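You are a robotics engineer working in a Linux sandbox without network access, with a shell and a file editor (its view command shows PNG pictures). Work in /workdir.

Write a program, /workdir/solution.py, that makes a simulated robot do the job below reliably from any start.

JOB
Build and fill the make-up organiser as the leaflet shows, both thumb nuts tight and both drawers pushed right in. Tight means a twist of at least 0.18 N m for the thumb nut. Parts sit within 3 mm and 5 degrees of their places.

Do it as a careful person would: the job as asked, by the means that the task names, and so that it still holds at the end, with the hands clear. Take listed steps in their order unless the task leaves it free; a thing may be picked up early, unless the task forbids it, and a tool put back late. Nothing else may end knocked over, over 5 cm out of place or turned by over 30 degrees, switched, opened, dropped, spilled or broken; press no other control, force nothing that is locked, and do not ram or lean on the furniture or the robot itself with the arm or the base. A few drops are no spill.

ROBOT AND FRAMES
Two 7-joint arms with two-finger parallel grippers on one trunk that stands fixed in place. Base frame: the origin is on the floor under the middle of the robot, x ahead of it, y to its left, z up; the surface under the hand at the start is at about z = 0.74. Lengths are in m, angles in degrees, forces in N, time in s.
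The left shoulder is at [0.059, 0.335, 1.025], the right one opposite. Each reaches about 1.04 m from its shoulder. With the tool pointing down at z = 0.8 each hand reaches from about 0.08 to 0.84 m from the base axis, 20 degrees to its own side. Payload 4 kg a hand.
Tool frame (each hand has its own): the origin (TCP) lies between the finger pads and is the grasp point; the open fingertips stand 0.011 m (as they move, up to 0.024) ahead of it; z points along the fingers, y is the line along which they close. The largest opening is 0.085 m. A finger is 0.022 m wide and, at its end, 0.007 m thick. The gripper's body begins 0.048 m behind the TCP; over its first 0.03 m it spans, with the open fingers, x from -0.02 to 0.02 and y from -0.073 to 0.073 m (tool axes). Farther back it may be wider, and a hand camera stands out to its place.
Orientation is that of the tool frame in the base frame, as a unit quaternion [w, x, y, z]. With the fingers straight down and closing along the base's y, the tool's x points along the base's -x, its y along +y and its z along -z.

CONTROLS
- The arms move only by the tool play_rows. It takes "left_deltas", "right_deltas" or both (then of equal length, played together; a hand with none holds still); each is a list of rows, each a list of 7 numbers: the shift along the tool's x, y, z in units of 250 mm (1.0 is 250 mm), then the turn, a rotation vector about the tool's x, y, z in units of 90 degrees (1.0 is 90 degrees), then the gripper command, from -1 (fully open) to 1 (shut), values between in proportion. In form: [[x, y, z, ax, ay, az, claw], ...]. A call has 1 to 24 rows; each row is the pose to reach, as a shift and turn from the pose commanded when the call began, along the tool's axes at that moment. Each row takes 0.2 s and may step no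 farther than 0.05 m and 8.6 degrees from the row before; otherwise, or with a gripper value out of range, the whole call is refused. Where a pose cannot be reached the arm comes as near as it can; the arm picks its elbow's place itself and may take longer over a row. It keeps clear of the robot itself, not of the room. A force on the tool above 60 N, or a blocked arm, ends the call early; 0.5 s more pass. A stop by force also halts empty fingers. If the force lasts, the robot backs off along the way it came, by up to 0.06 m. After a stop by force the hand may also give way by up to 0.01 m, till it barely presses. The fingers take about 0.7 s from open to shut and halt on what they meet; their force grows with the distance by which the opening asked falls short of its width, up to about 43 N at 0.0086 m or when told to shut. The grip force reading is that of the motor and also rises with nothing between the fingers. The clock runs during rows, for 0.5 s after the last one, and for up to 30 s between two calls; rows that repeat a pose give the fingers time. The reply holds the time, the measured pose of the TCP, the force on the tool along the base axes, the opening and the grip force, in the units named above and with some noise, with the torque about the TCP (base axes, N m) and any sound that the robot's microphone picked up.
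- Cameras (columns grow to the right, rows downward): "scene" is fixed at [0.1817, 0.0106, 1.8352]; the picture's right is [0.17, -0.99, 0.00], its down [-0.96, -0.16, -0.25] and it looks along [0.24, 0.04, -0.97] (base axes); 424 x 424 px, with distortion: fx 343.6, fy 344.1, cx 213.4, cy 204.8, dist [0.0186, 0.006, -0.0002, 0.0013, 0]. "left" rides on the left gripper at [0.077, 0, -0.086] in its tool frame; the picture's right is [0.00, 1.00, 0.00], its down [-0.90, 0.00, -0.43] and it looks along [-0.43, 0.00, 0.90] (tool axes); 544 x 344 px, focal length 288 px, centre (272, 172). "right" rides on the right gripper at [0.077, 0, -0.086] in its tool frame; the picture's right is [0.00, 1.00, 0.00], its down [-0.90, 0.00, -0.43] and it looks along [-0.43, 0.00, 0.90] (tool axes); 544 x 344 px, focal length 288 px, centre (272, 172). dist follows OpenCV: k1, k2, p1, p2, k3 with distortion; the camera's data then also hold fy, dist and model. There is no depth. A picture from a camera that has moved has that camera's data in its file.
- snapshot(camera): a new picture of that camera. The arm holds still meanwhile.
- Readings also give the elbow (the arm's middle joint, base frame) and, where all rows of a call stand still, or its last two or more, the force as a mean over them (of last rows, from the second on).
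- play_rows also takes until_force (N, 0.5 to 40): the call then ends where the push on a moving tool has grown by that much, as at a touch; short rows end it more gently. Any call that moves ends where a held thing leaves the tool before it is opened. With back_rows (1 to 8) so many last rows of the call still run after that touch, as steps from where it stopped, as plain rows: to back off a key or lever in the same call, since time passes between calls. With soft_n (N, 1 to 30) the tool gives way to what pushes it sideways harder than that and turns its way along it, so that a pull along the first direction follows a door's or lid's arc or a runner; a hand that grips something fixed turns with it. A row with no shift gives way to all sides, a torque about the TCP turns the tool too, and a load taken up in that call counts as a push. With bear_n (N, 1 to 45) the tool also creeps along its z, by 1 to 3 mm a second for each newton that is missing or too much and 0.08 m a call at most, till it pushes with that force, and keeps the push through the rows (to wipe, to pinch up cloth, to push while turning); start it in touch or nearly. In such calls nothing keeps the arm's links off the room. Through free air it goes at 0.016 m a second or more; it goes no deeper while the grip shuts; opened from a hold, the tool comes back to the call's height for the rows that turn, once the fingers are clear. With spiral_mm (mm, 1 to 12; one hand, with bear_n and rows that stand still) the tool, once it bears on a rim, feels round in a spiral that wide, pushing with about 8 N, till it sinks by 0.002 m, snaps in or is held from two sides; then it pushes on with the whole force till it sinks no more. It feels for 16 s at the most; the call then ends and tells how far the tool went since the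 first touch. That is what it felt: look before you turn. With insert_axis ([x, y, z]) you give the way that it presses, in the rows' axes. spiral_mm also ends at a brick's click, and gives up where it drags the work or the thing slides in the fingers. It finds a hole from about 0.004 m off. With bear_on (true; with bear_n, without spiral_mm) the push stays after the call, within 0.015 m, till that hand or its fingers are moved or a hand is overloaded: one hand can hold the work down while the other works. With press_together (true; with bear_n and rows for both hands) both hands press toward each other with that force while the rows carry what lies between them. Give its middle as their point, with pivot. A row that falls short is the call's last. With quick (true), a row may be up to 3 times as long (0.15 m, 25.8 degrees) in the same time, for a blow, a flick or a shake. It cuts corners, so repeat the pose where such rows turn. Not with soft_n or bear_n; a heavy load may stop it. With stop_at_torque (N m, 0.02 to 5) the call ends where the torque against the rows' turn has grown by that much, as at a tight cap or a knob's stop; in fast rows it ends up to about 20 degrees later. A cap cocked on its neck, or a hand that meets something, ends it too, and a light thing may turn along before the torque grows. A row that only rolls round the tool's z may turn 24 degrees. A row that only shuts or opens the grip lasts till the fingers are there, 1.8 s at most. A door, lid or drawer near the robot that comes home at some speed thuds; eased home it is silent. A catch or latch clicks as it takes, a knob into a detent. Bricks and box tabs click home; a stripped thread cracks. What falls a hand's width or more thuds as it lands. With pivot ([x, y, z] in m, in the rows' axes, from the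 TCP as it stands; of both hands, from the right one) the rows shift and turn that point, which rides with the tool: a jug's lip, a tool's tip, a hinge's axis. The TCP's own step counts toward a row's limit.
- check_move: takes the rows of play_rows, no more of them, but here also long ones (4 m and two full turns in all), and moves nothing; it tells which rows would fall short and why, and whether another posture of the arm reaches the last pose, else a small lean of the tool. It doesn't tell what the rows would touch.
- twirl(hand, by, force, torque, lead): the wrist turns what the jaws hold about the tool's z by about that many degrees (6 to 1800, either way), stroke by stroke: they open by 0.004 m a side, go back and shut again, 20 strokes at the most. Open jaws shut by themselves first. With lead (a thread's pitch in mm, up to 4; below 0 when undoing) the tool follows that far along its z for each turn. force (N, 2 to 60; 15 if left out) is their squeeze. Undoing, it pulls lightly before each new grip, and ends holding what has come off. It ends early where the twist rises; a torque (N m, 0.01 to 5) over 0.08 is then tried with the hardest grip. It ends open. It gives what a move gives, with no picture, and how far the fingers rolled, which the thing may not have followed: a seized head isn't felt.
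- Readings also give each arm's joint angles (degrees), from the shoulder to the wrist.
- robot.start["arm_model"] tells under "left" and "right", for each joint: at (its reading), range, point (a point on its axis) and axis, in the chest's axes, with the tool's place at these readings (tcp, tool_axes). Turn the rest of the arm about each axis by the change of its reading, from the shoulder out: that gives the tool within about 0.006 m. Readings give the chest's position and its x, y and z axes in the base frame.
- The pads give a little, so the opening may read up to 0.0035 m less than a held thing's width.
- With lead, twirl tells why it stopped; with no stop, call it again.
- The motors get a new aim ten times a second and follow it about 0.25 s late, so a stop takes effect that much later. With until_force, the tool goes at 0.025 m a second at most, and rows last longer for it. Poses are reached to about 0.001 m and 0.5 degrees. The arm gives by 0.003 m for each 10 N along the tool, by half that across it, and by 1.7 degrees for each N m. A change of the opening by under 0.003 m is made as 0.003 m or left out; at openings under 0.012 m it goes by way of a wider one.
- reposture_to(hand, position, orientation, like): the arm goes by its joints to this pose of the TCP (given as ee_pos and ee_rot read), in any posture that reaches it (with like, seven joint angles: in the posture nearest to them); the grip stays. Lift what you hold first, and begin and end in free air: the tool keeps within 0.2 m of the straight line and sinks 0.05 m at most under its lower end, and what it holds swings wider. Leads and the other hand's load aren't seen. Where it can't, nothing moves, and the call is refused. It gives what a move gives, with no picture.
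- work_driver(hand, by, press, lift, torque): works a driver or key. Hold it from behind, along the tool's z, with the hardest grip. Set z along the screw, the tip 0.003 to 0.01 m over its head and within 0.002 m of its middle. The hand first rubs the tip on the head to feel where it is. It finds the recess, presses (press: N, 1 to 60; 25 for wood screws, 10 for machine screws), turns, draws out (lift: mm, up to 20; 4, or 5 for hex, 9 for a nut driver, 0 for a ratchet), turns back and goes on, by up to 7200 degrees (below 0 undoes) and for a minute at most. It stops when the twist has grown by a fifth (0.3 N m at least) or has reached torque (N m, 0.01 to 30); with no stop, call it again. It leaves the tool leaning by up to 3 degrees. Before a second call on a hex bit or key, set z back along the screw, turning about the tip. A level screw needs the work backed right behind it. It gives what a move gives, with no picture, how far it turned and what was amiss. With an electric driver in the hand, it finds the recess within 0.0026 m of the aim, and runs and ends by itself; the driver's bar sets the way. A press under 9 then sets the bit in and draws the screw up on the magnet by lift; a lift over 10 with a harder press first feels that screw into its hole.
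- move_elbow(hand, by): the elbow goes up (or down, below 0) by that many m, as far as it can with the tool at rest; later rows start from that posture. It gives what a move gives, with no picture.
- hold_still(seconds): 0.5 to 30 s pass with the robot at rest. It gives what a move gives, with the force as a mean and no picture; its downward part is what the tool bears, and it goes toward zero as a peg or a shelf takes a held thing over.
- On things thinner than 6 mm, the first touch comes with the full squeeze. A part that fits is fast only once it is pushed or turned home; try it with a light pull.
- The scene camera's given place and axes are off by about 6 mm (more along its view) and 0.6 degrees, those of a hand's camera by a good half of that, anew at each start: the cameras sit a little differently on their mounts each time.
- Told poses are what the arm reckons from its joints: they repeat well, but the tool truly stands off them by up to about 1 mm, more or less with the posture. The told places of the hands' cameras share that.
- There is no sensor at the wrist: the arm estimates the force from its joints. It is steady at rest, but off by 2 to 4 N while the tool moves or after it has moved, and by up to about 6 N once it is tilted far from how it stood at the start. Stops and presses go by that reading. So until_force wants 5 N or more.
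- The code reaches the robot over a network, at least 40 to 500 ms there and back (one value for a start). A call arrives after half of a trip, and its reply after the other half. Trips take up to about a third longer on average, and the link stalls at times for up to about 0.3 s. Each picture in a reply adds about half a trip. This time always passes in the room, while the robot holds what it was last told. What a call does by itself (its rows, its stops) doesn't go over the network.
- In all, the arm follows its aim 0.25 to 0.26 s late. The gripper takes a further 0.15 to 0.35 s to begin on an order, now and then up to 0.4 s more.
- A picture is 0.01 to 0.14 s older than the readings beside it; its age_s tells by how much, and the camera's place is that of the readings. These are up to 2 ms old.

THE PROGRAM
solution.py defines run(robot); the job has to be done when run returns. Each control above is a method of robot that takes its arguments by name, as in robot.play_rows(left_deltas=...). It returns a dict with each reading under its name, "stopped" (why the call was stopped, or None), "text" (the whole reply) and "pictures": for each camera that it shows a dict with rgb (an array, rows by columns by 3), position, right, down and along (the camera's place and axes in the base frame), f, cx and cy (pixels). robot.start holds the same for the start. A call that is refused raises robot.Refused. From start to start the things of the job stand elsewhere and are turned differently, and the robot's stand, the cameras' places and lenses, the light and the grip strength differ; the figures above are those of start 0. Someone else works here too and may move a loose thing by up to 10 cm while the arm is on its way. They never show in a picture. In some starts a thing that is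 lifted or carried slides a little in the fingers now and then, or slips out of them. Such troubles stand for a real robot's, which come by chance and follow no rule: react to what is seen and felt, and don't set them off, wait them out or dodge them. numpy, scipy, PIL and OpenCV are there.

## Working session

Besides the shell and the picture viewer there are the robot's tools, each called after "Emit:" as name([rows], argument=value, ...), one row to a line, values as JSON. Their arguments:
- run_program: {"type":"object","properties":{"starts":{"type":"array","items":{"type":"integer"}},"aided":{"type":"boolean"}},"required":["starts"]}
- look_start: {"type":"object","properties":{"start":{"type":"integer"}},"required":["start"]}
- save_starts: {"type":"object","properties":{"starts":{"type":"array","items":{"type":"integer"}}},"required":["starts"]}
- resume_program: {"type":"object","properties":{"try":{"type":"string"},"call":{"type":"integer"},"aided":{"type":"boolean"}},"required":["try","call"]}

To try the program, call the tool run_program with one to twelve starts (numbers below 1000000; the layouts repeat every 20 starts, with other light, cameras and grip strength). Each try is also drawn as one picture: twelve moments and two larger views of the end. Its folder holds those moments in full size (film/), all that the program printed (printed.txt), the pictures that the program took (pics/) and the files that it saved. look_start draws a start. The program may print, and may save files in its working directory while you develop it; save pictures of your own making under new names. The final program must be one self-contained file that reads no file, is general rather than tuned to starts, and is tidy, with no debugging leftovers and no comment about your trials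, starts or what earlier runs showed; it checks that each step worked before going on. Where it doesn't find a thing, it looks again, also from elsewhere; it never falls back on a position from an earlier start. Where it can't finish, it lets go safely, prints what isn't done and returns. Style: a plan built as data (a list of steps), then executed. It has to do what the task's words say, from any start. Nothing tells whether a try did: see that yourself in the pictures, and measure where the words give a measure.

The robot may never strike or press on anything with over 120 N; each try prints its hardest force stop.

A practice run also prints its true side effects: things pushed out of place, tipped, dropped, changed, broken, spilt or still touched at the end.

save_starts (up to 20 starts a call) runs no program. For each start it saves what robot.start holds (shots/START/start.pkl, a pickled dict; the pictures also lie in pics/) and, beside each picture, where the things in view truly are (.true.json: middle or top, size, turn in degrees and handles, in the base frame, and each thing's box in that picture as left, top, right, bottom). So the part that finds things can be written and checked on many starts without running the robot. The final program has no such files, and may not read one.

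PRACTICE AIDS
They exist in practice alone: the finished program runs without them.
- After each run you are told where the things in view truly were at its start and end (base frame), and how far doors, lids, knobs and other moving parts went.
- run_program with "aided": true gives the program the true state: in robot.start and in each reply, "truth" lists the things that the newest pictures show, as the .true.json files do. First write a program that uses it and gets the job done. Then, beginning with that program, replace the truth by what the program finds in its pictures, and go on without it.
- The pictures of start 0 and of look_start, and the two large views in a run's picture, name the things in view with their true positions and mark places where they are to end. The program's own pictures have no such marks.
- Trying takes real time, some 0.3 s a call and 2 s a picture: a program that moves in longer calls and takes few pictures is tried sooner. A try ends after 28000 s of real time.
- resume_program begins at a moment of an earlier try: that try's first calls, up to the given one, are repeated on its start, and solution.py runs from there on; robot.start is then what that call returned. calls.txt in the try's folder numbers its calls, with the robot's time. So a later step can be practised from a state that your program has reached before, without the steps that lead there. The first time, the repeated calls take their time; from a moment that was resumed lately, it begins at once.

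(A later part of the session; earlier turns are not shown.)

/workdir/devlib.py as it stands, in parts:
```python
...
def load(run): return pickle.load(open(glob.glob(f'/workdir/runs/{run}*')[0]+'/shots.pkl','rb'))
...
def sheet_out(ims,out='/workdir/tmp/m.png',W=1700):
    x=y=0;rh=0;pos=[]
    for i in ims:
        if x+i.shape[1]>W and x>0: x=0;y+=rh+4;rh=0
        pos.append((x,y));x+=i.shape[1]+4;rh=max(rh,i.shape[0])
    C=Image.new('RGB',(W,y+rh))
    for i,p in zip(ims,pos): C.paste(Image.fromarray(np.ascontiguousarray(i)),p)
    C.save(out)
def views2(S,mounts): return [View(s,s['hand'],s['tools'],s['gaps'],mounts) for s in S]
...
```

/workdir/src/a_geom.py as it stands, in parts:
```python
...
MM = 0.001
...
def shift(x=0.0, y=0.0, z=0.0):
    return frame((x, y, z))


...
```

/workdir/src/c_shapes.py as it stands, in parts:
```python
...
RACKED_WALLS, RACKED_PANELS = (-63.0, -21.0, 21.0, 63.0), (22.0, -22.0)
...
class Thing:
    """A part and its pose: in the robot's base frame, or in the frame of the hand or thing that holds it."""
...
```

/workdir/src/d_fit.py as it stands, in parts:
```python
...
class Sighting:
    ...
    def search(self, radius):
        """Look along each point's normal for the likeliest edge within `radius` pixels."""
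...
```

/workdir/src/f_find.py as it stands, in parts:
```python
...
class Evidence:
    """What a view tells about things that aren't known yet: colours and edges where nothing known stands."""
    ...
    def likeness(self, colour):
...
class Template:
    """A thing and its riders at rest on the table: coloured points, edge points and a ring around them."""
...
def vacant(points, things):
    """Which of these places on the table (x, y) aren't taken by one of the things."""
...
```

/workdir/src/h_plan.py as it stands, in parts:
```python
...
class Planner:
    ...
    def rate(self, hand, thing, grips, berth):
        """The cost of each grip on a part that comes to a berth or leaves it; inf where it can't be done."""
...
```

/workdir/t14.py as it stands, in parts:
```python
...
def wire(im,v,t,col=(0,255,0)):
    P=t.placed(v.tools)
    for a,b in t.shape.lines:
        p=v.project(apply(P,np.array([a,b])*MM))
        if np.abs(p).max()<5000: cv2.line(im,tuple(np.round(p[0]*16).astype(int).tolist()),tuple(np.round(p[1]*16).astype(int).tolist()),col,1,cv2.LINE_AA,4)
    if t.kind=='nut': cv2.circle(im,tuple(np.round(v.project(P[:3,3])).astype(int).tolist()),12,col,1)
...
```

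```bash
cd /workdir; cat src/j_job.py src/z_main.py
```

```text
# ---------------------------------------------------------------- doing the job

SLID = spread(3, 3, 0.3, 0.05, 0.05, 2)
IN_HAND = spread(1.5, 0.4, 1.5, 0.8, 1.5, 0.6)
IN_PLACE = spread(1.5, 1.5, 3, 1.5, 1.5, 1.5)
RACKED = {"wall": spread(0.7, 1, 0.2, 0.1, 1, 0.3), "mirror": spread(1, 0.7, 0.2, 1, 0.1, 0.2),
          "divider": spread(1, 0.7, 0.2, 1, 0.1, 0.2)}
FRAME_PARTS = ("wall", "mirror", "divider", "deck")


class Step(NamedTuple):
    """A part, its seat on the base and the way from there into free air (mm), and how it is put there."""
    name: str
    kind: str
    seat: tuple
    way: tuple
    method: str
    colour: str = None


def overhead(x, y):
    """The tool pose from which the camera looks straight down on a place of the table."""
    return frame((x, y, TABLE + 0.48), rot("z", -90) @ rot("x", 180)) @ inv(CAMERA_MOUNT)


class Job:
    """The robot at work: what it knows of the things, and the actions that the steps are made of."""

    def __init__(self, robot):
        self.rig = Rig(robot)
        self.arms = self.rig.arms
        self.things = []
        self.planner = Planner(robot.start, self.things)
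        self.base = None
        self.grips = {}
        self.seated = {}

    def memory(self):  #dbg
        return dict(area=self.planner.area, grips={h: tuple(g) for h, g in self.grips.items()}, seated={k: self.things.index(t) for k, t in self.seated.items()})  #dbg

    def load(self, hand):
        return next((thing for thing in self.things if thing.holder == hand), None)

    def carried_by(self, holder, kinds=FRAME_PARTS):
        return [thing for thing in self.things if thing.holder is holder and thing.kind in kinds]

    # ------------------------------------------------------------ getting about

    def spin(self, hand):
        return self.planner.arms[hand].sign * self.arms[hand].reading("joint angles")[6]

    def route(self, hand, goal, passing=None):
        arm, other = self.arms[hand], other_hand(hand)
        opening = round(max(arm.gap(), 0) / MM)
        return self.planner.route(hand, arm.aimed(), self.spin(hand), goal, opening, self.load(hand),
                                  (self.arms[other].pose(), self.load(other)))

    def travel(self, hand, goal):
        """Take a hand to a pose; the other one steps aside if it is in the way."""
        rows = self.route(hand, goal)
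        if rows is None and not self.load(other_hand(hand)):
            self.park(other_hand(hand))
            rows = self.route(hand, goal)
        if rows is None:
            raise Trouble(f"there is no free way for the {hand} hand")
        self.arms[hand].follow(rows)
        self.raise_elbow(hand)

    def raise_elbow(self, hand):
        arm, model = self.arms[hand], self.planner.arms[hand]
        joints = model.solve(arm.told()[None])
        off = np.linalg.norm(model.bones(joints)[0][0] - arm.reading("elbow"))
        log("   elbow", hand, round(off, 3), np.round(model.as_read(joints[0])), arm.reading("joint angles"))  #dbg
        if off > 0.1:
            self.rig.call("move_elbow", hand=hand, by=0.3)

    def park(self, hand):
        goal = overhead(0.36, 0.52 * self.planner.arms[hand].sign)
        if apart(self.arms[hand].aimed(), goal)[0] > 0.02:
            rows = self.route(hand, goal)
            if rows is None:
                raise Trouble(f"the {hand} hand finds no way aside")
            self.arms[hand].follow(rows)
            self.raise_elbow(hand)

    def make_room(self, hand, tools):
        """Park the other hand if it is too near to these poses."""
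        other = other_hand(hand)
        if self.planner.arm_clearance(hand, np.array(tools), self.load(hand), (self.arms[other].pose(), None)).min() < 0.06:
            self.park(other)

    def stand_at_best(self, hand, tools, merits):
        """Take a hand to the best of these poses that it can get to. Tells whether there was one."""
        if len(tools):
            model = self.planner.arms[hand]
            joints, now = model.solve(tools), model.solve(self.arms[hand].aimed()[None])
            costs = np.abs(joints - now).max(1) / 900 + 0.2 * np.exp(-model.room(joints) / 15) - merits
            for index, in cheapest(costs, 8):
                rows = self.route(hand, tools[index])
                if rows is not None:
                    self.arms[hand].follow(rows)
                    self.raise_elbow(hand)
                    return True
        return False

    def watch(self, hand, thing, poses, others=()):
        """Put a hand's camera where it sees much of a thing at these poses, clear of the other arm at `others`."""
        other = other_hand(hand)
        points = thing.shape.points[::max(len(thing.shape.points) // 40, 1)]
        points = np.vstack([apply(pose, points) for pose in poses])
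        size = thing.shape.high - thing.shape.low
        normal = poses[0][:3, size.argmin()]
        others = [(tool, self.load(other)) for tool in [self.arms[other].pose(), *others]]
        nearest = 0.15 + 0.7 * thing.shape.radius
        tools = self.planner.viewpoints(hand, points.mean(0), nearest + np.array([0, 0.07, 0.15]), (25, 45, 62), others)
        blockers = [(shape, pose, 0) for shape, pose in self.planner.obstacles(thing)]
        blockers += [(gripper_shape(30), tool, 0) for tool, _ in others[:2]]
        shown, merits = {}, []
        for camera in tools @ CAMERA_MOUNT:
            eye, local = camera[:3, 3], apply(inv(camera), points)
            key = tuple(eye.round(3))
            if key not in shown:
                shown[key] = ~hidden(points, eye, blockers)
            across, down = local[:, :2].T / local[:, 2]
            framed = (np.abs(across) < 0.9) & (down > -0.55) & (down < 0.2)
            facing = 0.5 + 0.5 * abs(camera[:3, 2] @ normal) if thing.kind in FRAME_PARTS else 1
            merits.append((shown[key] & framed).mean() * facing * (nearest / local[:, 2].mean()) ** 0.7)
        self.arms[hand].jaws(OPENING)
        return self.stand_at_best(hand, tools, np.array(merits))

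    # ------------------------------------------------------------ getting to know the table

    def survey(self):
        """Look the table over, find all things and calibrate the cameras."""
        unknown = Thing("unknown", shift(z=TABLE))
        self.things.append(unknown)
        for hand, arm in self.arms.items():
            arm.go(shift(z=max(1.13 - arm.aimed()[2, 3], 0)) @ arm.aimed())
            model = self.planner.arms[hand]
            goal = overhead(0.36, 0.52 * model.sign)
            arm.swing(goal, model.as_read(model.solve(goal[None])[0]))
        views = []
        for hand, outer, inner in (("left", 0.48, 0.12), ("right", -0.40, -0.08)):
            for x, y in ((0.34, outer), (0.34, inner), (0.60, inner), (0.60, outer)):
                self.travel(hand, overhead(x, y))
                views += self.rig.look(hand)
            for target, heading in (((0.55, outer * 0.85), (0.5, np.sign(outer))), ((0.62, inner), (1, 0))):
                tools = self.planner.viewpoints(hand, np.r_[target, TABLE], (0.5, 0.56), (30, 40))
                if self.stand_at_best(hand, tools, 3 * (tools @ CAMERA_MOUNT)[:, :2, 2] @ unit(np.array(heading))):
                    views += self.rig.look(hand)
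            self.park(hand)
        self.things.remove(unknown)
        if DEV.get("survey_only"): return  #dbg
        self.take_stock(views)
        views += self.calibration_views()
        fit({thing: STANDING for thing in self.things if thing.holder is None and len(thing.shape.points)}, views,
            self.things, (3, 2, 1.5), calibrate=True)
        log("mounts", [md(inv(CAMERA_MOUNT) @ m) for m in self.rig.mounts.values()])  #dbg
        for t in self.things: log("  ", t.kind, t.colour, md(t.placed()))  #dbg

    def take_stock(self, views):
        def anywhere(places):
            return (places[:, 0] > 0.17) & (places[:, 0] < 0.98) & (np.abs(places[:, 1]) < 0.85)

        def facing_robot(places):
            return anywhere(places) & (np.sin(places[:, 2]) < -0.6)

        for kind, colour, rest, riders in STOCK:
            thing = Thing(kind, np.eye(4), colour)
            riders = [Thing(name, shift(*np.array(place) * MM), holder=thing) for name, place in riders]
            sure = locate(thing, riders, [rest], views, self.things, facing_robot if kind == "leaflet" else anywhere)
            log("found", kind, colour, np.round(sure, 2))  #dbg
            self.things += [thing] + riders
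            if kind == "base":
                self.base = thing
            if kind == "deck":
                fit({self.base: STANDING, thing: STANDING}, views, self.things, (6, 4, 2.5, 1.5), calibrate=True)
                self.things.append(Thing("deck rest", thing.pose @ inv(rest)))
        centres = np.array([thing.placed()[:2, 3] for thing in self.things], np.float32)
        self.planner.area = cv2.convexHull(centres)

    def calibration_views(self):
        """Near views of the base, with each camera turned another way each time."""
        views = []
        for hand in HANDS:
            taken = np.zeros((0, 3))
            for _ in range(3):
                end = 0.07 * np.sign(self.base.pose[1, 0]) * self.planner.arms[hand].sign
                tools = self.planner.viewpoints(hand, apply(self.base.pose, (end, 0, 0)), (0.22,), (15, 30))
                merits = -(tools[:, :3, 0] @ np.vstack([taken, 0 * UP]).T).max(1) - 0.3 * tools[:, 2, 2]
                if self.stand_at_best(hand, tools, merits):
                    views += self.rig.look(hand)
                    taken = np.vstack([taken, self.arms[hand].pose()[:3, 0]])
            self.park(hand)
        return views

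    # ------------------------------------------------------------ picking up

    def refit(self, thing, views, freedom=None):
        """Fit a part that lies or stands somewhere to new views."""
        freedom = {thing: SLID if freedom is None else freedom}
        if thing.holder:
            freedom = {thing: RACKED[thing.kind], thing.holder: SLID}
        before = thing.placed()
        share = fit(freedom, views, self.things, (4, 3, 2, 1.5), riders=self.carried_by(thing.holder) if thing.holder else ())[thing]
        log("   refit", thing.kind, round(share, 2), md(inv(before) @ thing.placed()))  #dbg
        if share < 0.45:
            raise Trouble(f"the {thing.kind} isn't where it was")

    def grasp(self, hand, thing, grip, freedom=None):
        """Close a hand on a part."""
        arm = self.arms[hand]
        arm.jaws(grip.opening * MM)
        self.travel(hand, thing.placed() @ grip.pose @ shift(z=-BACK))
        self.refit(thing, self.rig.look(hand), freedom)
        arm.go(thing.placed() @ grip.pose @ shift(z=0.006 - BACK))
        if arm.feel(thing.placed() @ grip.pose, 8, 0.005):
            raise Trouble(f"the fingers met something on their way to the {thing.kind}")
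        self.refit(thing, self.rig.look(hand), freedom)
        error = to_vector(inv(arm.pose()) @ thing.placed() @ grip.pose)
        arm.jaws(0)
        log("   grasp", hand, thing.kind, "err", md(from_vector(error)), "gap", arm.gap(), grip.width, md(grip.pose))  #dbg
        if not grip.width - 4 < arm.gap() / MM < grip.width + 3 or arm.gap() < 0.0012:
            raise Trouble(f"the fingers didn't close on the {thing.kind}")
        thing.holder, thing.pose = hand, from_vector(error * (1, 0, 1, 0, 1, 0)) @ inv(grip.pose)
        self.grips[hand] = grip

    def pick(self, hand, thing, grip):
        self.make_room(hand, [thing.placed() @ grip.pose @ shift(z=-back) for back in (0, BACK)])
        self.grasp(hand, thing, grip)
        arm = self.arms[hand]
        arm.go(moved(arm.aimed(), LIFT[-1]), 0.015)
        self.measure(hand, [hand])

    def measure(self, hand, cameras, mates=False):
        """Fit what a hand holds, and with `mates` the base as well, to new pictures."""
        thing = self.load(hand)
        freedom = {thing: IN_HAND, **({self.base: SLID} if mates else {})}
        before, was = thing.pose, self.base.pose
        shares = fit(freedom, self.rig.look(*cameras), self.things, (4, 3, 2, 1.5), riders=self.carried_by(self.base) if mates else ())
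        log("   measure", thing.kind, cameras, np.round(list(shares.values()), 2), "held", md(thing.pose @ self.grips[hand].pose), "base", md(inv(was) @ self.base.pose), self.arms[hand].gap())  #dbg
        if min(shares.values()) < 0.4:
            raise Trouble(f"the {thing.kind} isn't in the hand as it was")

    def release(self, hand, holder=None):
        arm, thing = self.arms[hand], self.load(hand)
        pose = arm.pose() @ thing.pose
        arm.jaws(self.grips[hand].opening * MM)
        thing.holder, thing.pose = holder, inv(holder.pose) @ pose if holder else pose
        arm.go(arm.aimed() @ shift(z=-BACK), 0.015)

    def hand_over(self, hand, meeting):
        thing, taker = self.load(hand), other_hand(hand)
        self.park(taker)
        self.travel(hand, meeting.pose @ inv(thing.pose))
        held = thing.pose
        thing.holder, thing.pose = None, self.arms[hand].pose() @ held
        try:
            self.grasp(taker, thing, meeting.grip, spread(2, 2, 2, 0.7, 0.7, 0.7))
        except Trouble:
            thing.holder, thing.pose = hand, held
            raise
        self.arms[hand].jaws(self.grips[hand].opening * MM)
        self.arms[hand].go(self.arms[hand].aimed() @ shift(z=-BACK), 0.015)
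        self.park(hand)

    def set_down(self, hand, berth):
        arm, thing = self.arms[hand], self.load(hand)
        self.make_room(hand, [berth.pose @ inv(thing.pose)])
        self.travel(hand, moved(berth.pose, LIFT[-1]) @ inv(thing.pose))
        self.measure(hand, [hand])
        arm.feel(moved(berth.pose, -0.0005 * UP) @ inv(thing.pose))
        self.release(hand)
        thing.pose = berth.pose

    # ------------------------------------------------------------ putting in place

    def berth(self, step, symmetry=np.eye(4)):
        return Berth(self.base.pose @ shift(*np.array(step.seat) * MM) @ symmetry, np.array(step.way) * MM @ self.base.pose[:3, :3].T)

    def do(self, step):
        """Bring a part to its seat, by as many changes of grip as that takes."""
        for _ in range(8):
            hand = next((hand for hand in HANDS if self.load(hand)), None)
            berth = self.berth(step)
            if hand is None:
                loose = [thing for thing in self.things if thing.kind == step.kind and thing.holder is not self.base
                         and step.colour in (None, thing.colour)]
                choice = self.planner.fetching(loose, berth)
                if choice is None:
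                    raise Trouble(f"there is no way to bring a {step.kind} to its place")
                thing, hand, grip = choice
                self.pick(hand, thing, grip)
                continue
            thing = self.load(hand)
            grip, start = self.grips[hand]._replace(pose=inv(thing.pose)), thing.placed(self.rig.tools())
            target = (self.planner.seating(hand, thing, grip, start, berth)
                      or self.planner.detour(hand, thing, grip, start, self.planner.offers(thing, berth)))
            if target is None:
                raise Trouble(f"the {step.kind} can't be brought to its place in this grip")
            if isinstance(target, Meeting):
                self.hand_over(hand, target)
            elif target.way is LIFT:
                self.set_down(hand, target)
            else:
                checkpoint(self, "held " + step.name)  #dbg
                getattr(self, step.method)(hand, step, inv(berth.pose) @ target.pose)
                self.seated[step.name] = thing
                return
        raise Trouble(f"the {step.kind} didn't get to its place")

    def tool_on_way(self, hand, step, symmetry, offset):
        """The tool's pose with its load `offset` (mm, base's axes) from the seat."""
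        return self.base.pose @ shift(*(np.array(step.seat) + offset) * MM) @ symmetry @ inv(self.load(hand).pose)

    def hover(self, hand, step, symmetry):
        """Bring a held part to the outer end of its way, with the other hand's camera watching."""
        thing, other = self.load(hand), other_hand(hand)
        tools = [self.tool_on_way(hand, step, symmetry, offset) for offset in step.way]
        tools.append(tools[0] @ shift(z=-BACK))
        self.make_room(hand, tools)
        self.travel(hand, moved(tools[-2], 0.01 * UP))
        watching = self.watch(other, thing, [tools[0] @ thing.pose, tools[-2] @ thing.pose], tools)
        return [other, hand] if watching else [hand]

    def advance(self, hand, step, symmetry, offset, force=5):
        """Correct a held part's course and move it on to `offset`. Gives how far it then is off (mm, base's axes)."""
        arm = self.arms[hand]
        goal = self.tool_on_way(hand, step, symmetry, offset)
        ahead = unit(self.base.pose[:3, :3] @ np.eye(3)[np.abs(apply(inv(self.base.pose), [goal[:3, 3], arm.aimed()[:3, 3]]).T @ (1, -1)).argmax()])
        left = (arm.aimed()[:3, 3] - goal[:3, 3]) @ ahead
        first = moved(goal, ahead * (left - np.clip(left, -0.002, 0.002)))
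        rows = np.concatenate([between(arm.aimed(), first, 0.003), between(first, goal, 0.003)])
        stopped = arm.play(rows, free=False, until_force=force)
        miss = (arm.pose()[:3, 3] - goal[:3, 3]) @ self.base.pose[:3, :3] / MM
        log("   advance", offset, "stopped" if stopped else "", md(inv(goal @ self.load(hand).pose) @ arm.pose() @ self.load(hand).pose), arm.reading("ft_force"), arm.reading("wrist_torque"))  #dbg
        return miss

    def insert(self, hand, step, symmetry):
        cameras = self.hover(hand, step, symmetry)
        for offset in step.way[::-1]:
            self.measure(hand, cameras, True)
            self.advance(hand, step, symmetry, offset)
        self.measure(hand, cameras, True)
        thing = self.load(hand)
        self.release(hand, self.base)
        self.inspect(thing, step, symmetry, cameras)

    def inspect(self, thing, step, symmetry, cameras):
        seat = shift(*np.array(step.seat) * MM) @ symmetry
        shares = fit({thing: IN_PLACE, self.base: SLID}, self.rig.look(*cameras), self.things, (4, 3, 2, 1.5), riders=self.carried_by(self.base))
        log("   inspect", step.name, np.round(list(shares.values()), 2), md(inv(seat) @ thing.pose))  #dbg


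# ---------------------------------------------------------------- the plan

# What stands on the table: kind, colour, how it rests, and what it carries (mm).
STOCK = [("base", None, shift(z=BASE_TOP * MM), []), ("deck", None, shift(z=0.011), []),
         ("leaflet", None, turn("x", -28), []),
         ("panel rack", None, np.eye(4), [(kind, (0, y, 8)) for kind, y in zip(("mirror", "divider"), RACKED_PANELS)]),
         ("wall rack", None, np.eye(4), [("wall", (x, 2.5, 15)) for x in RACKED_WALLS])]
STOCK += [(kind, colour, np.eye(4), []) for kind, colour in (
    ("cup", None), ("cup", None), ("drawer", None), ("drawer", None), ("lipstick", "red"), ("lipstick", "orange"),
    ("nut", None), ("nut", None), ("lipstick", "black"))]


def rising(*heights):
    return tuple((0, 0, height) for height in heights)


PLAN = [
    *(Step(f"wall {number}", "wall", (x, 0, 0), rising(-1, 13), "insert") for number, x in enumerate(WALL_X, 1)),
    Step("mirror panel", "mirror", (0, MIRROR_Y, 0), rising(-1, 43, 80), "insert"),
    Step("divider", "divider", (0, DIVIDER_Y, 0), rising(-1, 43, 80), "insert"),
    Step("deck", "deck", (0, DECK_Y, DECK_Z), ((0, 0, -1), (0, 0, 21), (0, -4, 28), (0, -4, 42)), "insert"),
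]
```

```bash
cd /workdir; cat mk.py exp_lib.py exp_main.py x4.py devlib.py t13.py t14.py summ.py; ls runs runs/011_start0
```

```text
"""mk.py [experiment.py] [resume=TRY:CALL]  -> solution.py (dev build); mk.py final -> final build"""
import sys,glob,pickle,base64,zlib,re
src=''.join(open(f).read() for f in sorted(glob.glob('/workdir/src/*.py')))
args=sys.argv[1:]
if args==['final']:
    out='\n'.join(l for l in src.split('\n') if not l.rstrip().endswith('#dbg'))
    out=re.sub(r'\n{3,}(?=    )','\n\n',out)
else:
    out=src+open('/workdir/exp_lib.py').read()
    state=None
    for a in args:
        if a.startswith('resume='):
            run,call=a[7:].split(':'); S=pickle.load(open(glob.glob(f'/workdir/runs/{run}*')[0]+'/states.pkl','rb'))
            state=S[int(call)]; state['call']=int(call); print('resume at',state['tag'])
    out+='STATE = %r\n'%(base64.b64encode(zlib.compress(pickle.dumps(state))).decode())
    out+=open('/workdir/exp_main.py').read()
    for a in args:
        if a.endswith('.py'): out+=open(a).read()
open('/workdir/solution.py','w').write(out); compile(out,'solution.py','exec')


import pickle, time, zlib, base64, traceback
np.set_printoptions(suppress=True, linewidth=200, precision=2)
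DEV = dict(calls=0, shots=[], job=None, log=[], t0=time.time(), states={})
def log(*a):
    line = ' '.join(str(x) for x in a); DEV['log'].append(line)
    with open('log.txt', 'a') as f: f.write('%d| %s\n' % (DEV['calls'], line))
def md(T):
    v = to_vector(T); return np.round(np.r_[v[:3] * 1000, np.degrees(v[3:])], 2)
def called(rig, control, arguments):
    DEV['calls'] += 1; r = rig.readings
    notes = [l for l in r['text'].split('\n') if l.strip() and not l.startswith(('left_', 'right_', 'chest', 'clock', 'left joints', 'right joints'))]
    h = arguments.get('hand') or ('left' if 'left_deltas' in arguments else 'right' if 'right_deltas' in arguments else None)
    with open('calls.log', 'a') as f:
        f.write('%d %.1f %s %s %s' % (DEV['calls'], r['clock'], control, h, {k: (len(v) if 'deltas' in k else v) for k, v in arguments.items() if k not in ('hand', 'position', 'orientation', 'like')}))
        if h: f.write(' p%s F%s M%s g%s/%s q%s' % (np.round(np.array(r[h + '_ee_pos']) * 1000, 1).tolist(), r[h + '_ft_force'], r[h + '_wrist_torque'], r[h + '_finger_gap'], r[h + '_finger_force'], [round(q) for q in r[h + '_joint angles']]))
        f.write(' %s %s\n' % (r['stopped'] or '', notes or ''))
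    if notes and not all('touch' in n or 'commanded pose lies' in n for n in notes): log('   note', control, h, r['stopped'], notes)
def frozen(things):
    return [(t.kind, t.colour, t.pose.copy(), things.index(t.holder) if isinstance(t.holder, Thing) else t.holder) for t in things]
def pictured(views):
    for v in views:
        DEV['calls'] += 1
        DEV['shots'].append(dict(rgb=v.rgb.astype(np.uint8), f=v.focal, cx=v.centre[0] + .5, cy=v.centre[1] + .5, hand=v.hand, tools=v.tools, gaps=v.gaps, call=DEV['calls'], mounts=dict(v.mounts), things=frozen(DEV['job'].things) if DEV['job'] else [], tag=''))
def checkpoint(job, tag):
    DEV['states'][DEV['calls']] = dict(tag=tag, things=frozen(job.things), mounts=dict(job.rig.mounts), arms={h: (a.offset, a.aim, a.claw) for h, a in job.rig.arms.items()}, model=DEV['model'], extra=job.memory())
    log('== checkpoint', tag, 'clock', job.rig.readings['clock'], 'real %.0f' % (time.time() - DEV['t0']))
def save():
    pickle.dump(DEV['shots'], open('shots.pkl', 'wb')); pickle.dump(DEV['states'], open('states.pkl', 'wb'))
def make_job(robot):
    state = pickle.loads(zlib.decompress(base64.b64decode(STATE)))
    if state: robot.start.update(state['model'])
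    DEV['model'] = {k: robot.start[k] for k in ('arm_model', 'chest position')}
    job = DEV['job'] = Job(robot)
    if state:
        DEV['calls'] = state['call']
        job.things += [Thing(k, p, c) for k, c, p, h in state['things']]
        for t, (k, c, p, h) in zip(job.things, state['things']): t.holder = job.things[h] if isinstance(h, int) else h
        job.base = job.things[0]; job.rig.mounts.update(state['mounts'])
        for h, (o, aim, claw) in state['arms'].items(): a = job.arms[h]; a.offset, a.aim, a.claw = o, aim, claw
        e = state['extra']; job.planner.area = e['area']; job.grips = {h: Grip(*g) for h, g in e['grips'].items()}; job.seated = {k: job.things[i] for k, i in e['seated'].items()}
    return job
def script(job):
    if job.base is None: job.survey()
    for step in PLAN:
        if step.name not in job.seated:
            checkpoint(job, step.name); job.do(step)
    checkpoint(job, 'end')
def run(robot):
    job = make_job(robot)
    try: script(job)
    except Exception as e:
        log(traceback.format_exc()); print(repr(e))
    save()
DEV['survey_only']=True
def script(job): job.survey()
import glob,pickle,sys,time
from PIL import Image
for f in sorted(glob.glob('/workdir/src/*.py')): exec(compile(open(f).read(),f,'exec'),globals())
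np.set_printoptions(precision=3,suppress=True,linewidth=180)
def quat_R(q): return Rotation.from_quat([q[1],q[2],q[3],q[0]]).as_matrix()
def load(run): return pickle.load(open(glob.glob(f'/workdir/runs/{run}*')[0]+'/shots.pkl','rb'))
def camT(p):
    return frame(p['position'],Rotation.from_matrix(np.array([p['right'],p['down'],p['along']]).T).as_matrix())
def toolT(r,h): return frame(r[h+'_ee_pos'],quat_R(r[h+'_ee_rot']))
def told_mounts(S):
    M={}
    for h in HANDS:
        v=[to_vector(inv(CAMERA_MOUNT)@inv(toolT(s['read'],h))@camT(s)) for s in S if s['hand']==h]
        if v: M[h]=CAMERA_MOUNT@from_vector(np.mean(v,0))
    return M
def mkviews(S,M,mounts):
    V=[]
    for s in S:
        h=s['hand']
        if h+'_ee_pos' in s['read']:
            tools={k:toolT(s['read'],k) for k in HANDS}; gaps={k:s['read'][k+'_finger_gap'] for k in HANDS}
        else:
            tools={k:shift(0,0,3) for k in HANDS}; gaps={k:0.085 for k in HANDS}
        tools[h]=camT(s)@inv(M[h]); V.append(View(s,h,tools,gaps,mounts))
    return V
def mmdeg(T): v=to_vector(T); return np.r_[v[:3]*1000,np.degrees(v[3:])]
def draw(view,things,scene=(),z=3,crop=True,found=True):
    im=cv2.resize(view.rgb.astype(np.uint8),None,fx=z,fy=z,interpolation=cv2.INTER_CUBIC); allp=[]
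    for t in things:
        s=Sighting(t,view,list(scene)+[o for o in things if o not in scene])
        if not len(s.points): continue
        s.search(2); m=s.misses(); allp.append(s.pixels)
        for p,a,e,st in zip(s.pixels,s.along,m,s.strength):
            c=(0,255,0) if st>0 and abs(e)<0.5 else (255,255,0) if st>0 and abs(e)<1 else (255,0,0)
            p0=((p-a*0.7+.5)*z-.5)*16;p1=((p+a*0.7+.5)*z-.5)*16
            cv2.line(im,tuple(int(x) for x in p0),tuple(int(x) for x in p1),c,1,cv2.LINE_AA,4)
    if crop and allp:
        P=np.vstack(allp); lo=np.maximum(P.min(0)-15,0).astype(int)*z; hi=(P.max(0)+15).astype(int)*z
        im=im[lo[1]:hi[1],lo[0]:hi[0]]
    return im[::-1,::-1]
def sheet_out(ims,out='/workdir/tmp/m.png',W=1700):
    x=y=0;rh=0;pos=[]
    for i in ims:
        if x+i.shape[1]>W and x>0: x=0;y+=rh+4;rh=0
        pos.append((x,y));x+=i.shape[1]+4;rh=max(rh,i.shape[0])
    C=Image.new('RGB',(W,y+rh))
    for i,p in zip(ims,pos): C.paste(Image.fromarray(np.ascontiguousarray(i)),p)
    C.save(out)
def views2(S,mounts): return [View(s,s['hand'],s['tools'],s['gaps'],mounts) for s in S]
def per_line(thing,views,scene=(),radius=2,only=None,minn=8):
    acc={}
    for v in views:
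        s=Sighting(thing,v,list(scene))
        if not len(s.points): continue
        s.search(radius); m=s.misses(); J=s.slopes(s.relative)[:,:3]
        for g,j,e,st in zip(s.groups,J,m,s.strength):
            if st>0.5: acc.setdefault(g,[]).append(np.r_[j*MM,e])
    out={}
    for g in sorted(acc):
        a=np.array(acc[g])
        if len(a)<minn: continue
        w=np.ones(len(a))
        for k in range(8):
            x=np.linalg.solve((a[:,:3]*w[:,None]).T@a[:,:3]+np.eye(3)*0.02*len(a),(a[:,:3]*w[:,None]).T@a[:,3]); r=a[:,3]-a[:,:3]@x; w=1/(1+(r/0.5)**2)
        ln=thing.shape.lines[g-1] if g-1<len(thing.shape.lines) else g
        out[g]=(ln,x,len(a),np.median(np.abs(r)))
    return out
def report(out):
    for g,(ln,x,n,r) in out.items():
        print(g,(str(np.round(ln[0],1))+str(np.round(ln[1],1))).replace(' ',',').replace(',,',',').replace(',,',',') if not np.isscalar(ln) else '',np.round(x,2),n,'%.2f'%r)
def survey(n):
    d=f'/workdir/runs/{"009" if n<10 else "010"}_start{n}'
    S=pickle.load(open(d+'/shots.pkl','rb')); T=pickle.load(open(d+'/truth.pkl','rb'))
    return views2(S,{h:CAMERA_MOUNT.copy() for h in HANDS}),T
KIND={'organiser base':'base','stepped wall panel':'wall','mirror panel':'mirror','slotted divider':'divider','deck board':'deck','small drawer':'drawer','brush cup':'cup','lipstick':'lipstick','thumb nut':'nut'}
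def truth_things(T):
    out=[]
    for t in T:
        k=KIND[t['name']]; x,y,_=t['centre']; z={'base':.756,'wall':.755,'mirror':.748,'divider':.748,'deck':.751}.get(k,.74)
        P=flat(x,y-.0012,z,t['yaw'])@shift(0,{'wall':-.001,'drawer':.0075}.get(k,0))
        if not any(o.kind==k and apart(o.pose,P)[0]<.004 for o in out): out.append(Thing(k,P))
    return out
from devlib import *
def lifted(z): return shift(0,0,z*MM)
def survey_world(V,truth=None,verbose=True):
    known=[]; out=[]
    allowed=lambda p:(p[:,0]>.15)&(p[:,0]<.98)&(np.abs(p[:,1])<.85)
    def one(kind,rest,riders=(),colour=None):
        t=Thing(kind,np.eye(4),colour); rs=[Thing(k,p,holder=t) for k,p in riders]
        t0=time.time(); r,s=locate(t,rs,[rest],V,known,allowed); known.extend([t]+rs)
        out.append((t,rs,r,s,time.time()-t0)); return t
    b=one('base',lifted(16)); d=one('deck',lifted(11))
    fit({b:spread(20,20,.3,.1,.1,20),d:spread(20,20,.3,.1,.1,20)},V,known,radii=(6,4,2.5,1.5),calibrate=True)
    one('leaflet',turn('x',-28))
    one('panel rack',lifted(0),[(k,shift(0,y*MM,.008)) for k,y in zip(('mirror','divider'),RACKED_PANELS)])
    one('wall rack',lifted(0),[('wall',shift(x*MM,.0025,.015)) for x in RACKED_WALLS])
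    for k,c in (('cup',None),('cup',None),('drawer',None),('drawer',None),('lipstick','red'),('lipstick','orange'),('nut',None),('nut',None),('lipstick','black')): one(k,lifted(0),colour=c)
    return known,out
if __name__=='__main__':
  for n in map(int,sys.argv[1:]):
    V,T=survey(n); th=truth_things(T); known,out=survey_world(V); line=[]
    for t,rs,r,s,dt in out:
        u=rs[0] if rs else t; c=[o for o in th if o.kind==u.kind]; e=''
        if c:
            o=min(c,key=lambda o:apart(o.pose,u.placed())[0]); per={'lipstick':90,'cup':180,'deck':180,'nut':1}.get(u.kind,360)
            de,an=apart(o.pose,u.placed())[0]*1000,wrap(yaw_of(o.pose)-yaw_of(u.placed()),per)
            if de>8 or abs(an)>3: e='!%d/%d'%(de,an)
        line.append('%s %d/%d%s'%(t.kind[:2],r*100,s*100,e))
    print(n,' '.join(line),'%.0fs'%sum(o[4] for o in out),flush=True)
    pickle.dump([(t.kind,t.colour,t.placed()) for t in known],open(f'tmp/world{n}.pkl','wb'))
from devlib import *
MO=pickle.load(open('tmp/mounts20.pkl','rb'))
def wire(im,v,t,col=(0,255,0)):
    P=t.placed(v.tools)
    for a,b in t.shape.lines:
        p=v.project(apply(P,np.array([a,b])*MM))
        if np.abs(p).max()<5000: cv2.line(im,tuple(np.round(p[0]*16).astype(int).tolist()),tuple(np.round(p[1]*16).astype(int).tolist()),col,1,cv2.LINE_AA,4)
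    if t.kind=='nut': cv2.circle(im,tuple(np.round(v.project(P[:3,3])).astype(int).tolist()),12,col,1)
if __name__=='__main__':
  ims=[]
  for a in sys.argv[1:]:
    n,idx=a.split(':'); n=int(n)
    V,T=survey(n); W=[Thing(k,p,c) for k,c,p in pickle.load(open(f'tmp/world{n}.pkl','rb'))]
    for h in HANDS: V[0].mounts[h]=MO[n][h]
    for i in idx:
        v=V[int(i)]; im=v.rgb.astype(np.uint8).copy()
        for t in W:
            if t.kind in('leaflet','lipstick','nut','drawer','cup'): wire(im,v,t,(0,255,255) if t.colour=='black' else (0,255,0))
        ims.append(im)
        e=Evidence(v,[]); ims.append((np.dstack([e.likeness('gold'),e.likeness('white'),e.likeness('black')])*255).astype(np.uint8))
  sheet_out(ims,W=2200)
import json,glob,pickle
for s in range(20):
    T={}
    for c in ['scene','left','right']:
        for t in json.load(open(f'shots/{s}/pics/000_{c}.true.json'))['things']:
            T[(t['name'],tuple(t['centre']))]=t
    st=pickle.load(open(f'shots/{s}/start.pkl','rb'))
    out={}
    for k in sorted(T):
        t=T[k]
        out.setdefault(t['name'].split()[-1],[]).append('%d,%d/%d'%(t['centre'][0]*1000,t['centre'][1]*1000,t['yaw']))
    out['panel']=[out['panel'][0],out['panel'][1]]
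    print(s,' '.join(k+':'+' '.join(v) for k,v in out.items() if k not in('divider',)), 'z0',t['foot_top_z'][0])
    print('    L',st['left_ee_pos'],st['left_ee_rot'],'R',st['right_ee_pos'],st['right_ee_rot'],'ch',st['chest position'],st['chest axes'][0], 'f',st['pictures']['left']['f'],st['pictures']['left']['rgb'].shape, list(st['pictures']['left'].keys())[7:])
runs:
002_start0
003_start0
004_start0
005_start0
006_start0
007_start0
008_start0
009_start0
009_start1
009_start2
009_start3
009_start4
009_start5
009_start6
009_start7
009_start8
009_start9
010_start10
010_start11
010_start12
010_start13
010_start14
010_start15
010_start16
010_start17
010_start18
010_start19
011_start0

runs/011_start0:
calls.log
calls.txt
film
film.png
log.txt
pics
printed.txt
shots.pkl
solution.py
states.pkl
```

View /workdir/start0/pics/000_scene.png

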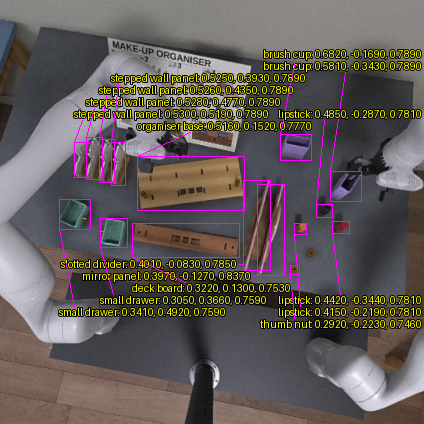

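```bash
cd /workdir; cat > t17.py <<'E'
from devlib import *
from t14 import wire
S=load('011'); st=pickle.load(open('runs/011_start0/states.pkl','rb')); s=list(st.values())[0]
V=views2(S,s['mounts'])
th=[Thing(k,p,c) for k,c,p,h in s['things']]
for t,(k,c,p,h) in zip(th,s['things']): t.holder=th[h] if isinstance(h,int) else h
ims=[]
for v in V[:12]:
    im=v.rgb.astype(np.uint8).copy()
    for t in th:
        if t.kind in('leaflet','lipstick','nut','drawer','cup','base'): wire(im,v,t)
    ims.append(im)
sheet_out(ims,W=1650)
E
python t17.py; python summ.py | head -4; cat runs/011_start0/log.txt | head -20
```

```text
0 cup:581,-343/154 682,-169/88 board:322,130/-89 lipstick:415,-219/-77 442,-344/-57 485,-287/-112 panel:397,-127/174 525,393/-92 base:516,152/-72 drawer:305,366/-179 341,492/-13 nut:292,-223/-7 z0 0.74
    L [0.5015, 0.2087, 1.0177] [0.0, -0.001, 1.0, 0.0] R [0.5311, -0.3336, 0.9989] [0.001, 0.0, 1.0, 0.0] ch [0.0, -0.0001, 1.0249] [1.0, 0.0004, 0.0] f 288.3 (344, 544, 3) ['age_s', 'rgb']
1 cup:437,-275/-94 639,-262/-158 board:395,110/-85 lipstick:448,-342/-86 549,-286/-87 582,-354/-108 panel:513,-188/176 588,328/-118 base:599,84/105 drawer:412,506/-35 453,369/-154 nut:378,-237/46 z0 0.74
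    L [0.4405, 0.1298, 1.0475] [0.0, 0.0, 1.0, 0.0] R [0.4592, -0.2916, 1.069] [0.001, 0.0, 1.0, 0.0] ch [0.0002, -0.0001, 1.0249] [1.0, 0.0004, 0.0] f 288.3 (344, 544, 3) ['age_s', 'rgb']
5|    elbow left 0.003 [-53. -17.   0. 114. -22.  68.  58.] [-53.9, -17.1, -0.6, 114.2, -21.9, 68.4, 58.8]
8|    elbow left 0.3 [ 62. -10.   0. 109.  24.  70. -68.] [-43.4, -38.0, -51.7, 107.9, -26.5, 71.6, -5.7]
9|    note move_elbow left None ['left hand out of reach, approached as far as the arm can: row 1']
12|    elbow left 0.042 [ 29.  16.   0.  81.  14.  61. -33.] [12.1, 17.9, -23.6, 80.7, 23.3, 62.7, -40.3]
15|    elbow left 0.029 [-22.  13.   0.  86. -11.  58.  26.] [-36.0, 13.9, -17.8, 85.1, -5.1, 57.6, 21.4]
18|    elbow left 0.069 [39. 11.  0. 86. 22. 88. 79.] [4.1, 15.5, -46.2, 84.4, 32.3, 92.9, 69.4]
21|    elbow left 0.032 [ 49.  -4.   0. 101.  18.  69. 127.] [-8.3, -5.1, -50.5, 100.2, 12.2, 67.0, 134.0]
25|    elbow left 0.0 [-55. -10.   0. 109. -22.  68.  61.] [-59.1, -10.3, -3.0, 109.4, -23.3, 68.0, 62.5]
26|    elbow right 0.066 [-31. -25.   0. 118. -14.  65.  35.] [-53.3, -26.0, -10.2, 118.1, -23.1, 69.7, 48.2]
29|    elbow right 0.334 [ 66.  -4.   0. 105.  25.  71. -72.] [-51.0, -44.0, -55.3, 103.4, -33.9, 77.2, -4.0]
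30|    note move_elbow right None ['right hand out of reach, approached as far as the arm can: row 1']
33|    elbow right 0.128 [ 34.  19.   0.  77.  16.  63. -38.] [-1.3, 29.5, -60.0, 75.7, 46.9, 74.6, -58.9]
34|    note move_elbow right None ['right hand out of reach, approached as far as the arm can: row 1']
37|    elbow right 0.033 [-11.  10.   0.  90.  -6.  55.  13.] [-31.6, 11.2, -25.5, 89.1, 1.5, 55.4, 7.1]
40|    elbow right 0.094 [46. 17.  0. 77. 21. 92. 74.] [14.5, 23.7, -49.6, 75.8, 37.0, 100.2, 59.4]
43|    elbow right 0.034 [ 54.   0.   0.  97.  19.  70. 122.] [-14.8, 5.2, -72.9, 95.7, 25.1, 71.8, 117.0]
47|    elbow right 0.021 [-55. -11.   0. 110. -23.  67.  61.] [-73.5, -11.0, -14.2, 109.6, -26.2, 69.3, 66.0]
47| found base None [0.61 0.87]
47| found deck None [0.45 0.83]
47| found leaflet None [0.63 0.97]
```

View /workdir/tmp/m.png

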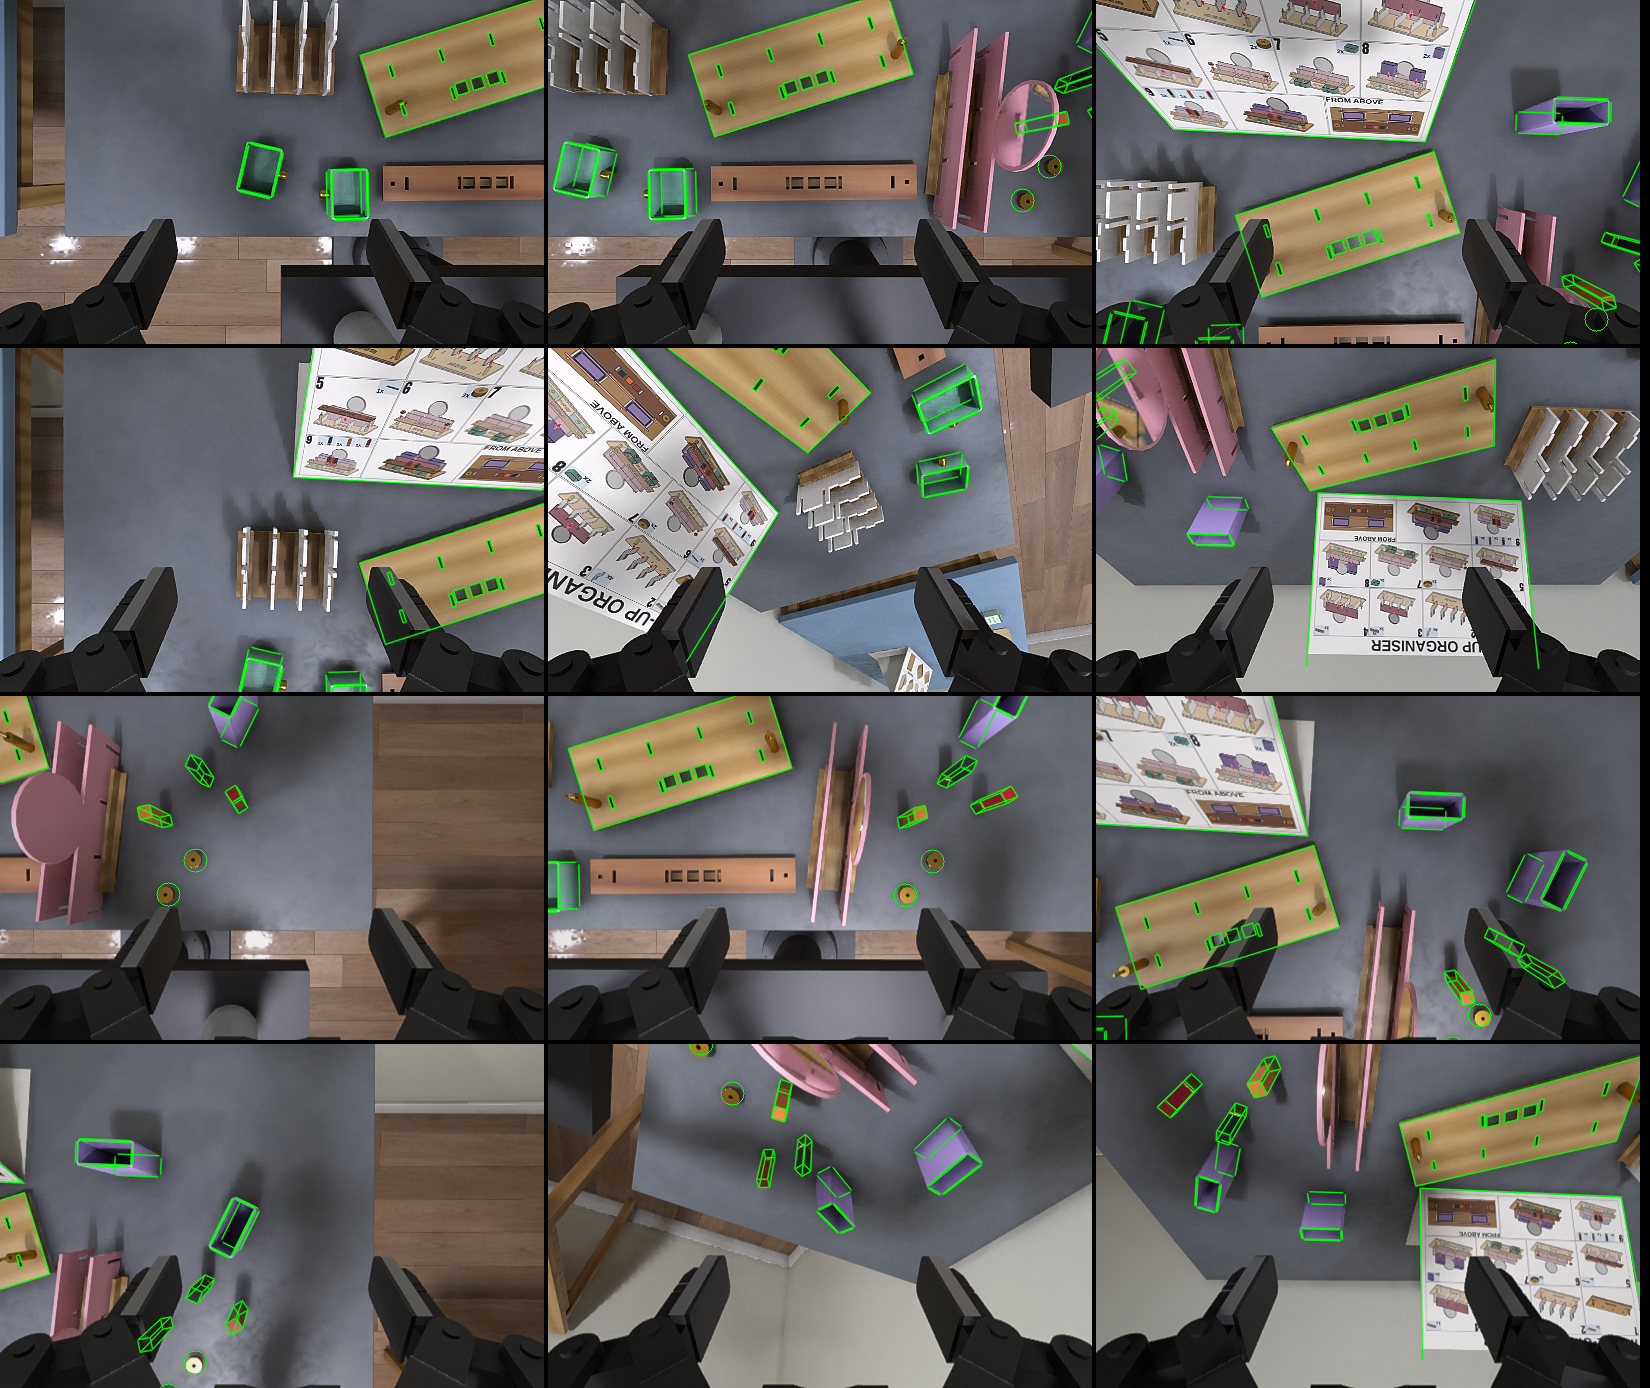

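```bash
cd /workdir; cat > t18.py <<'E'
from devlib import *
S=load('011'); st=pickle.load(open('runs/011_start0/states.pkl','rb')); s=list(st.values())[0]
V=views2(S,s['mounts'])[:12]
th=[Thing(k,p,c) for k,c,p,h in s['things']]
for t,(k,c,p,h) in zip(th,s['things']): t.holder=th[h] if isinstance(h,int) else h
known=th[:7]
thing=Thing('wall rack',np.eye(4)); riders=[Thing('wall',shift(x*MM,.0025,.015),holder=thing) for x in RACKED_WALLS]
random=np.random.default_rng(0)
ev=[Evidence(v,known) for v in V]
T=Template(thing,riders,np.eye(4),random)
layers=[(e,{c:e.likeness(c) for c in sorted(set(T.colours))}) for e in ev]
P=np.array([[.527,.456,np.radians(-92)],[.527,.456,np.radians(88)],[.9699,.76687,np.radians(49.18)]])
print(T.rate(P,layers,False),T.rate(P,layers,True))
al=lambda p:(p[:,0]>.17)&(p[:,0]<.98)&(np.abs(p[:,1])<.85)
for r,p in T.search(layers,lambda p:al(p)&vacant(p[:,:2],[k for k in known if k.holder is None]),random): print(r,p[:2],np.degrees(p[2]))
print(vacant(P[:,:2],known[:4]), [vacant(P[:,:2],[k]) for k in known])
sheet_out([(np.dstack([l['oak'],l['white'],e.open*.3])*255).astype(np.uint8) for e,l in layers[:6]],W=1650)
E
python t18.py
```

```text
[0.524 0.44  0.531] [0.386 0.273 0.16 ]
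0.4662821171753937 [0.524 0.453] 268.09706806457586
0.30006944833789523 [0.53  0.454] 446.67188868462176
0.24973933230927375 [0.531 0.447] 254.84906227695404
0.17578917519130402 [ 0.961 -0.121] 130.9950264493986
0.17363355043181636 [0.959 0.77 ] 72.17072122750112
0.17128168317882997 [ 0.968 -0.151] 134.01770533593623
0.16629088843462475 [ 0.954 -0.071] 133.9197597499487
0.1648888950599468 [ 0.966 -0.259] 130.5078120773331
0.16423799694779212 [ 0.98  -0.083] 38.265533906263144
0.1640705192922316 [ 0.96  -0.317] 127.20057576385287
[ True  True  True] [array([ True,  True,  True]), array([ True,  True,  True]), array([ True,  True,  True]), array([ True,  True,  True]), array([ True,  True,  True]), array([ True,  True,  True]), array([ True,  True,  True])]
```

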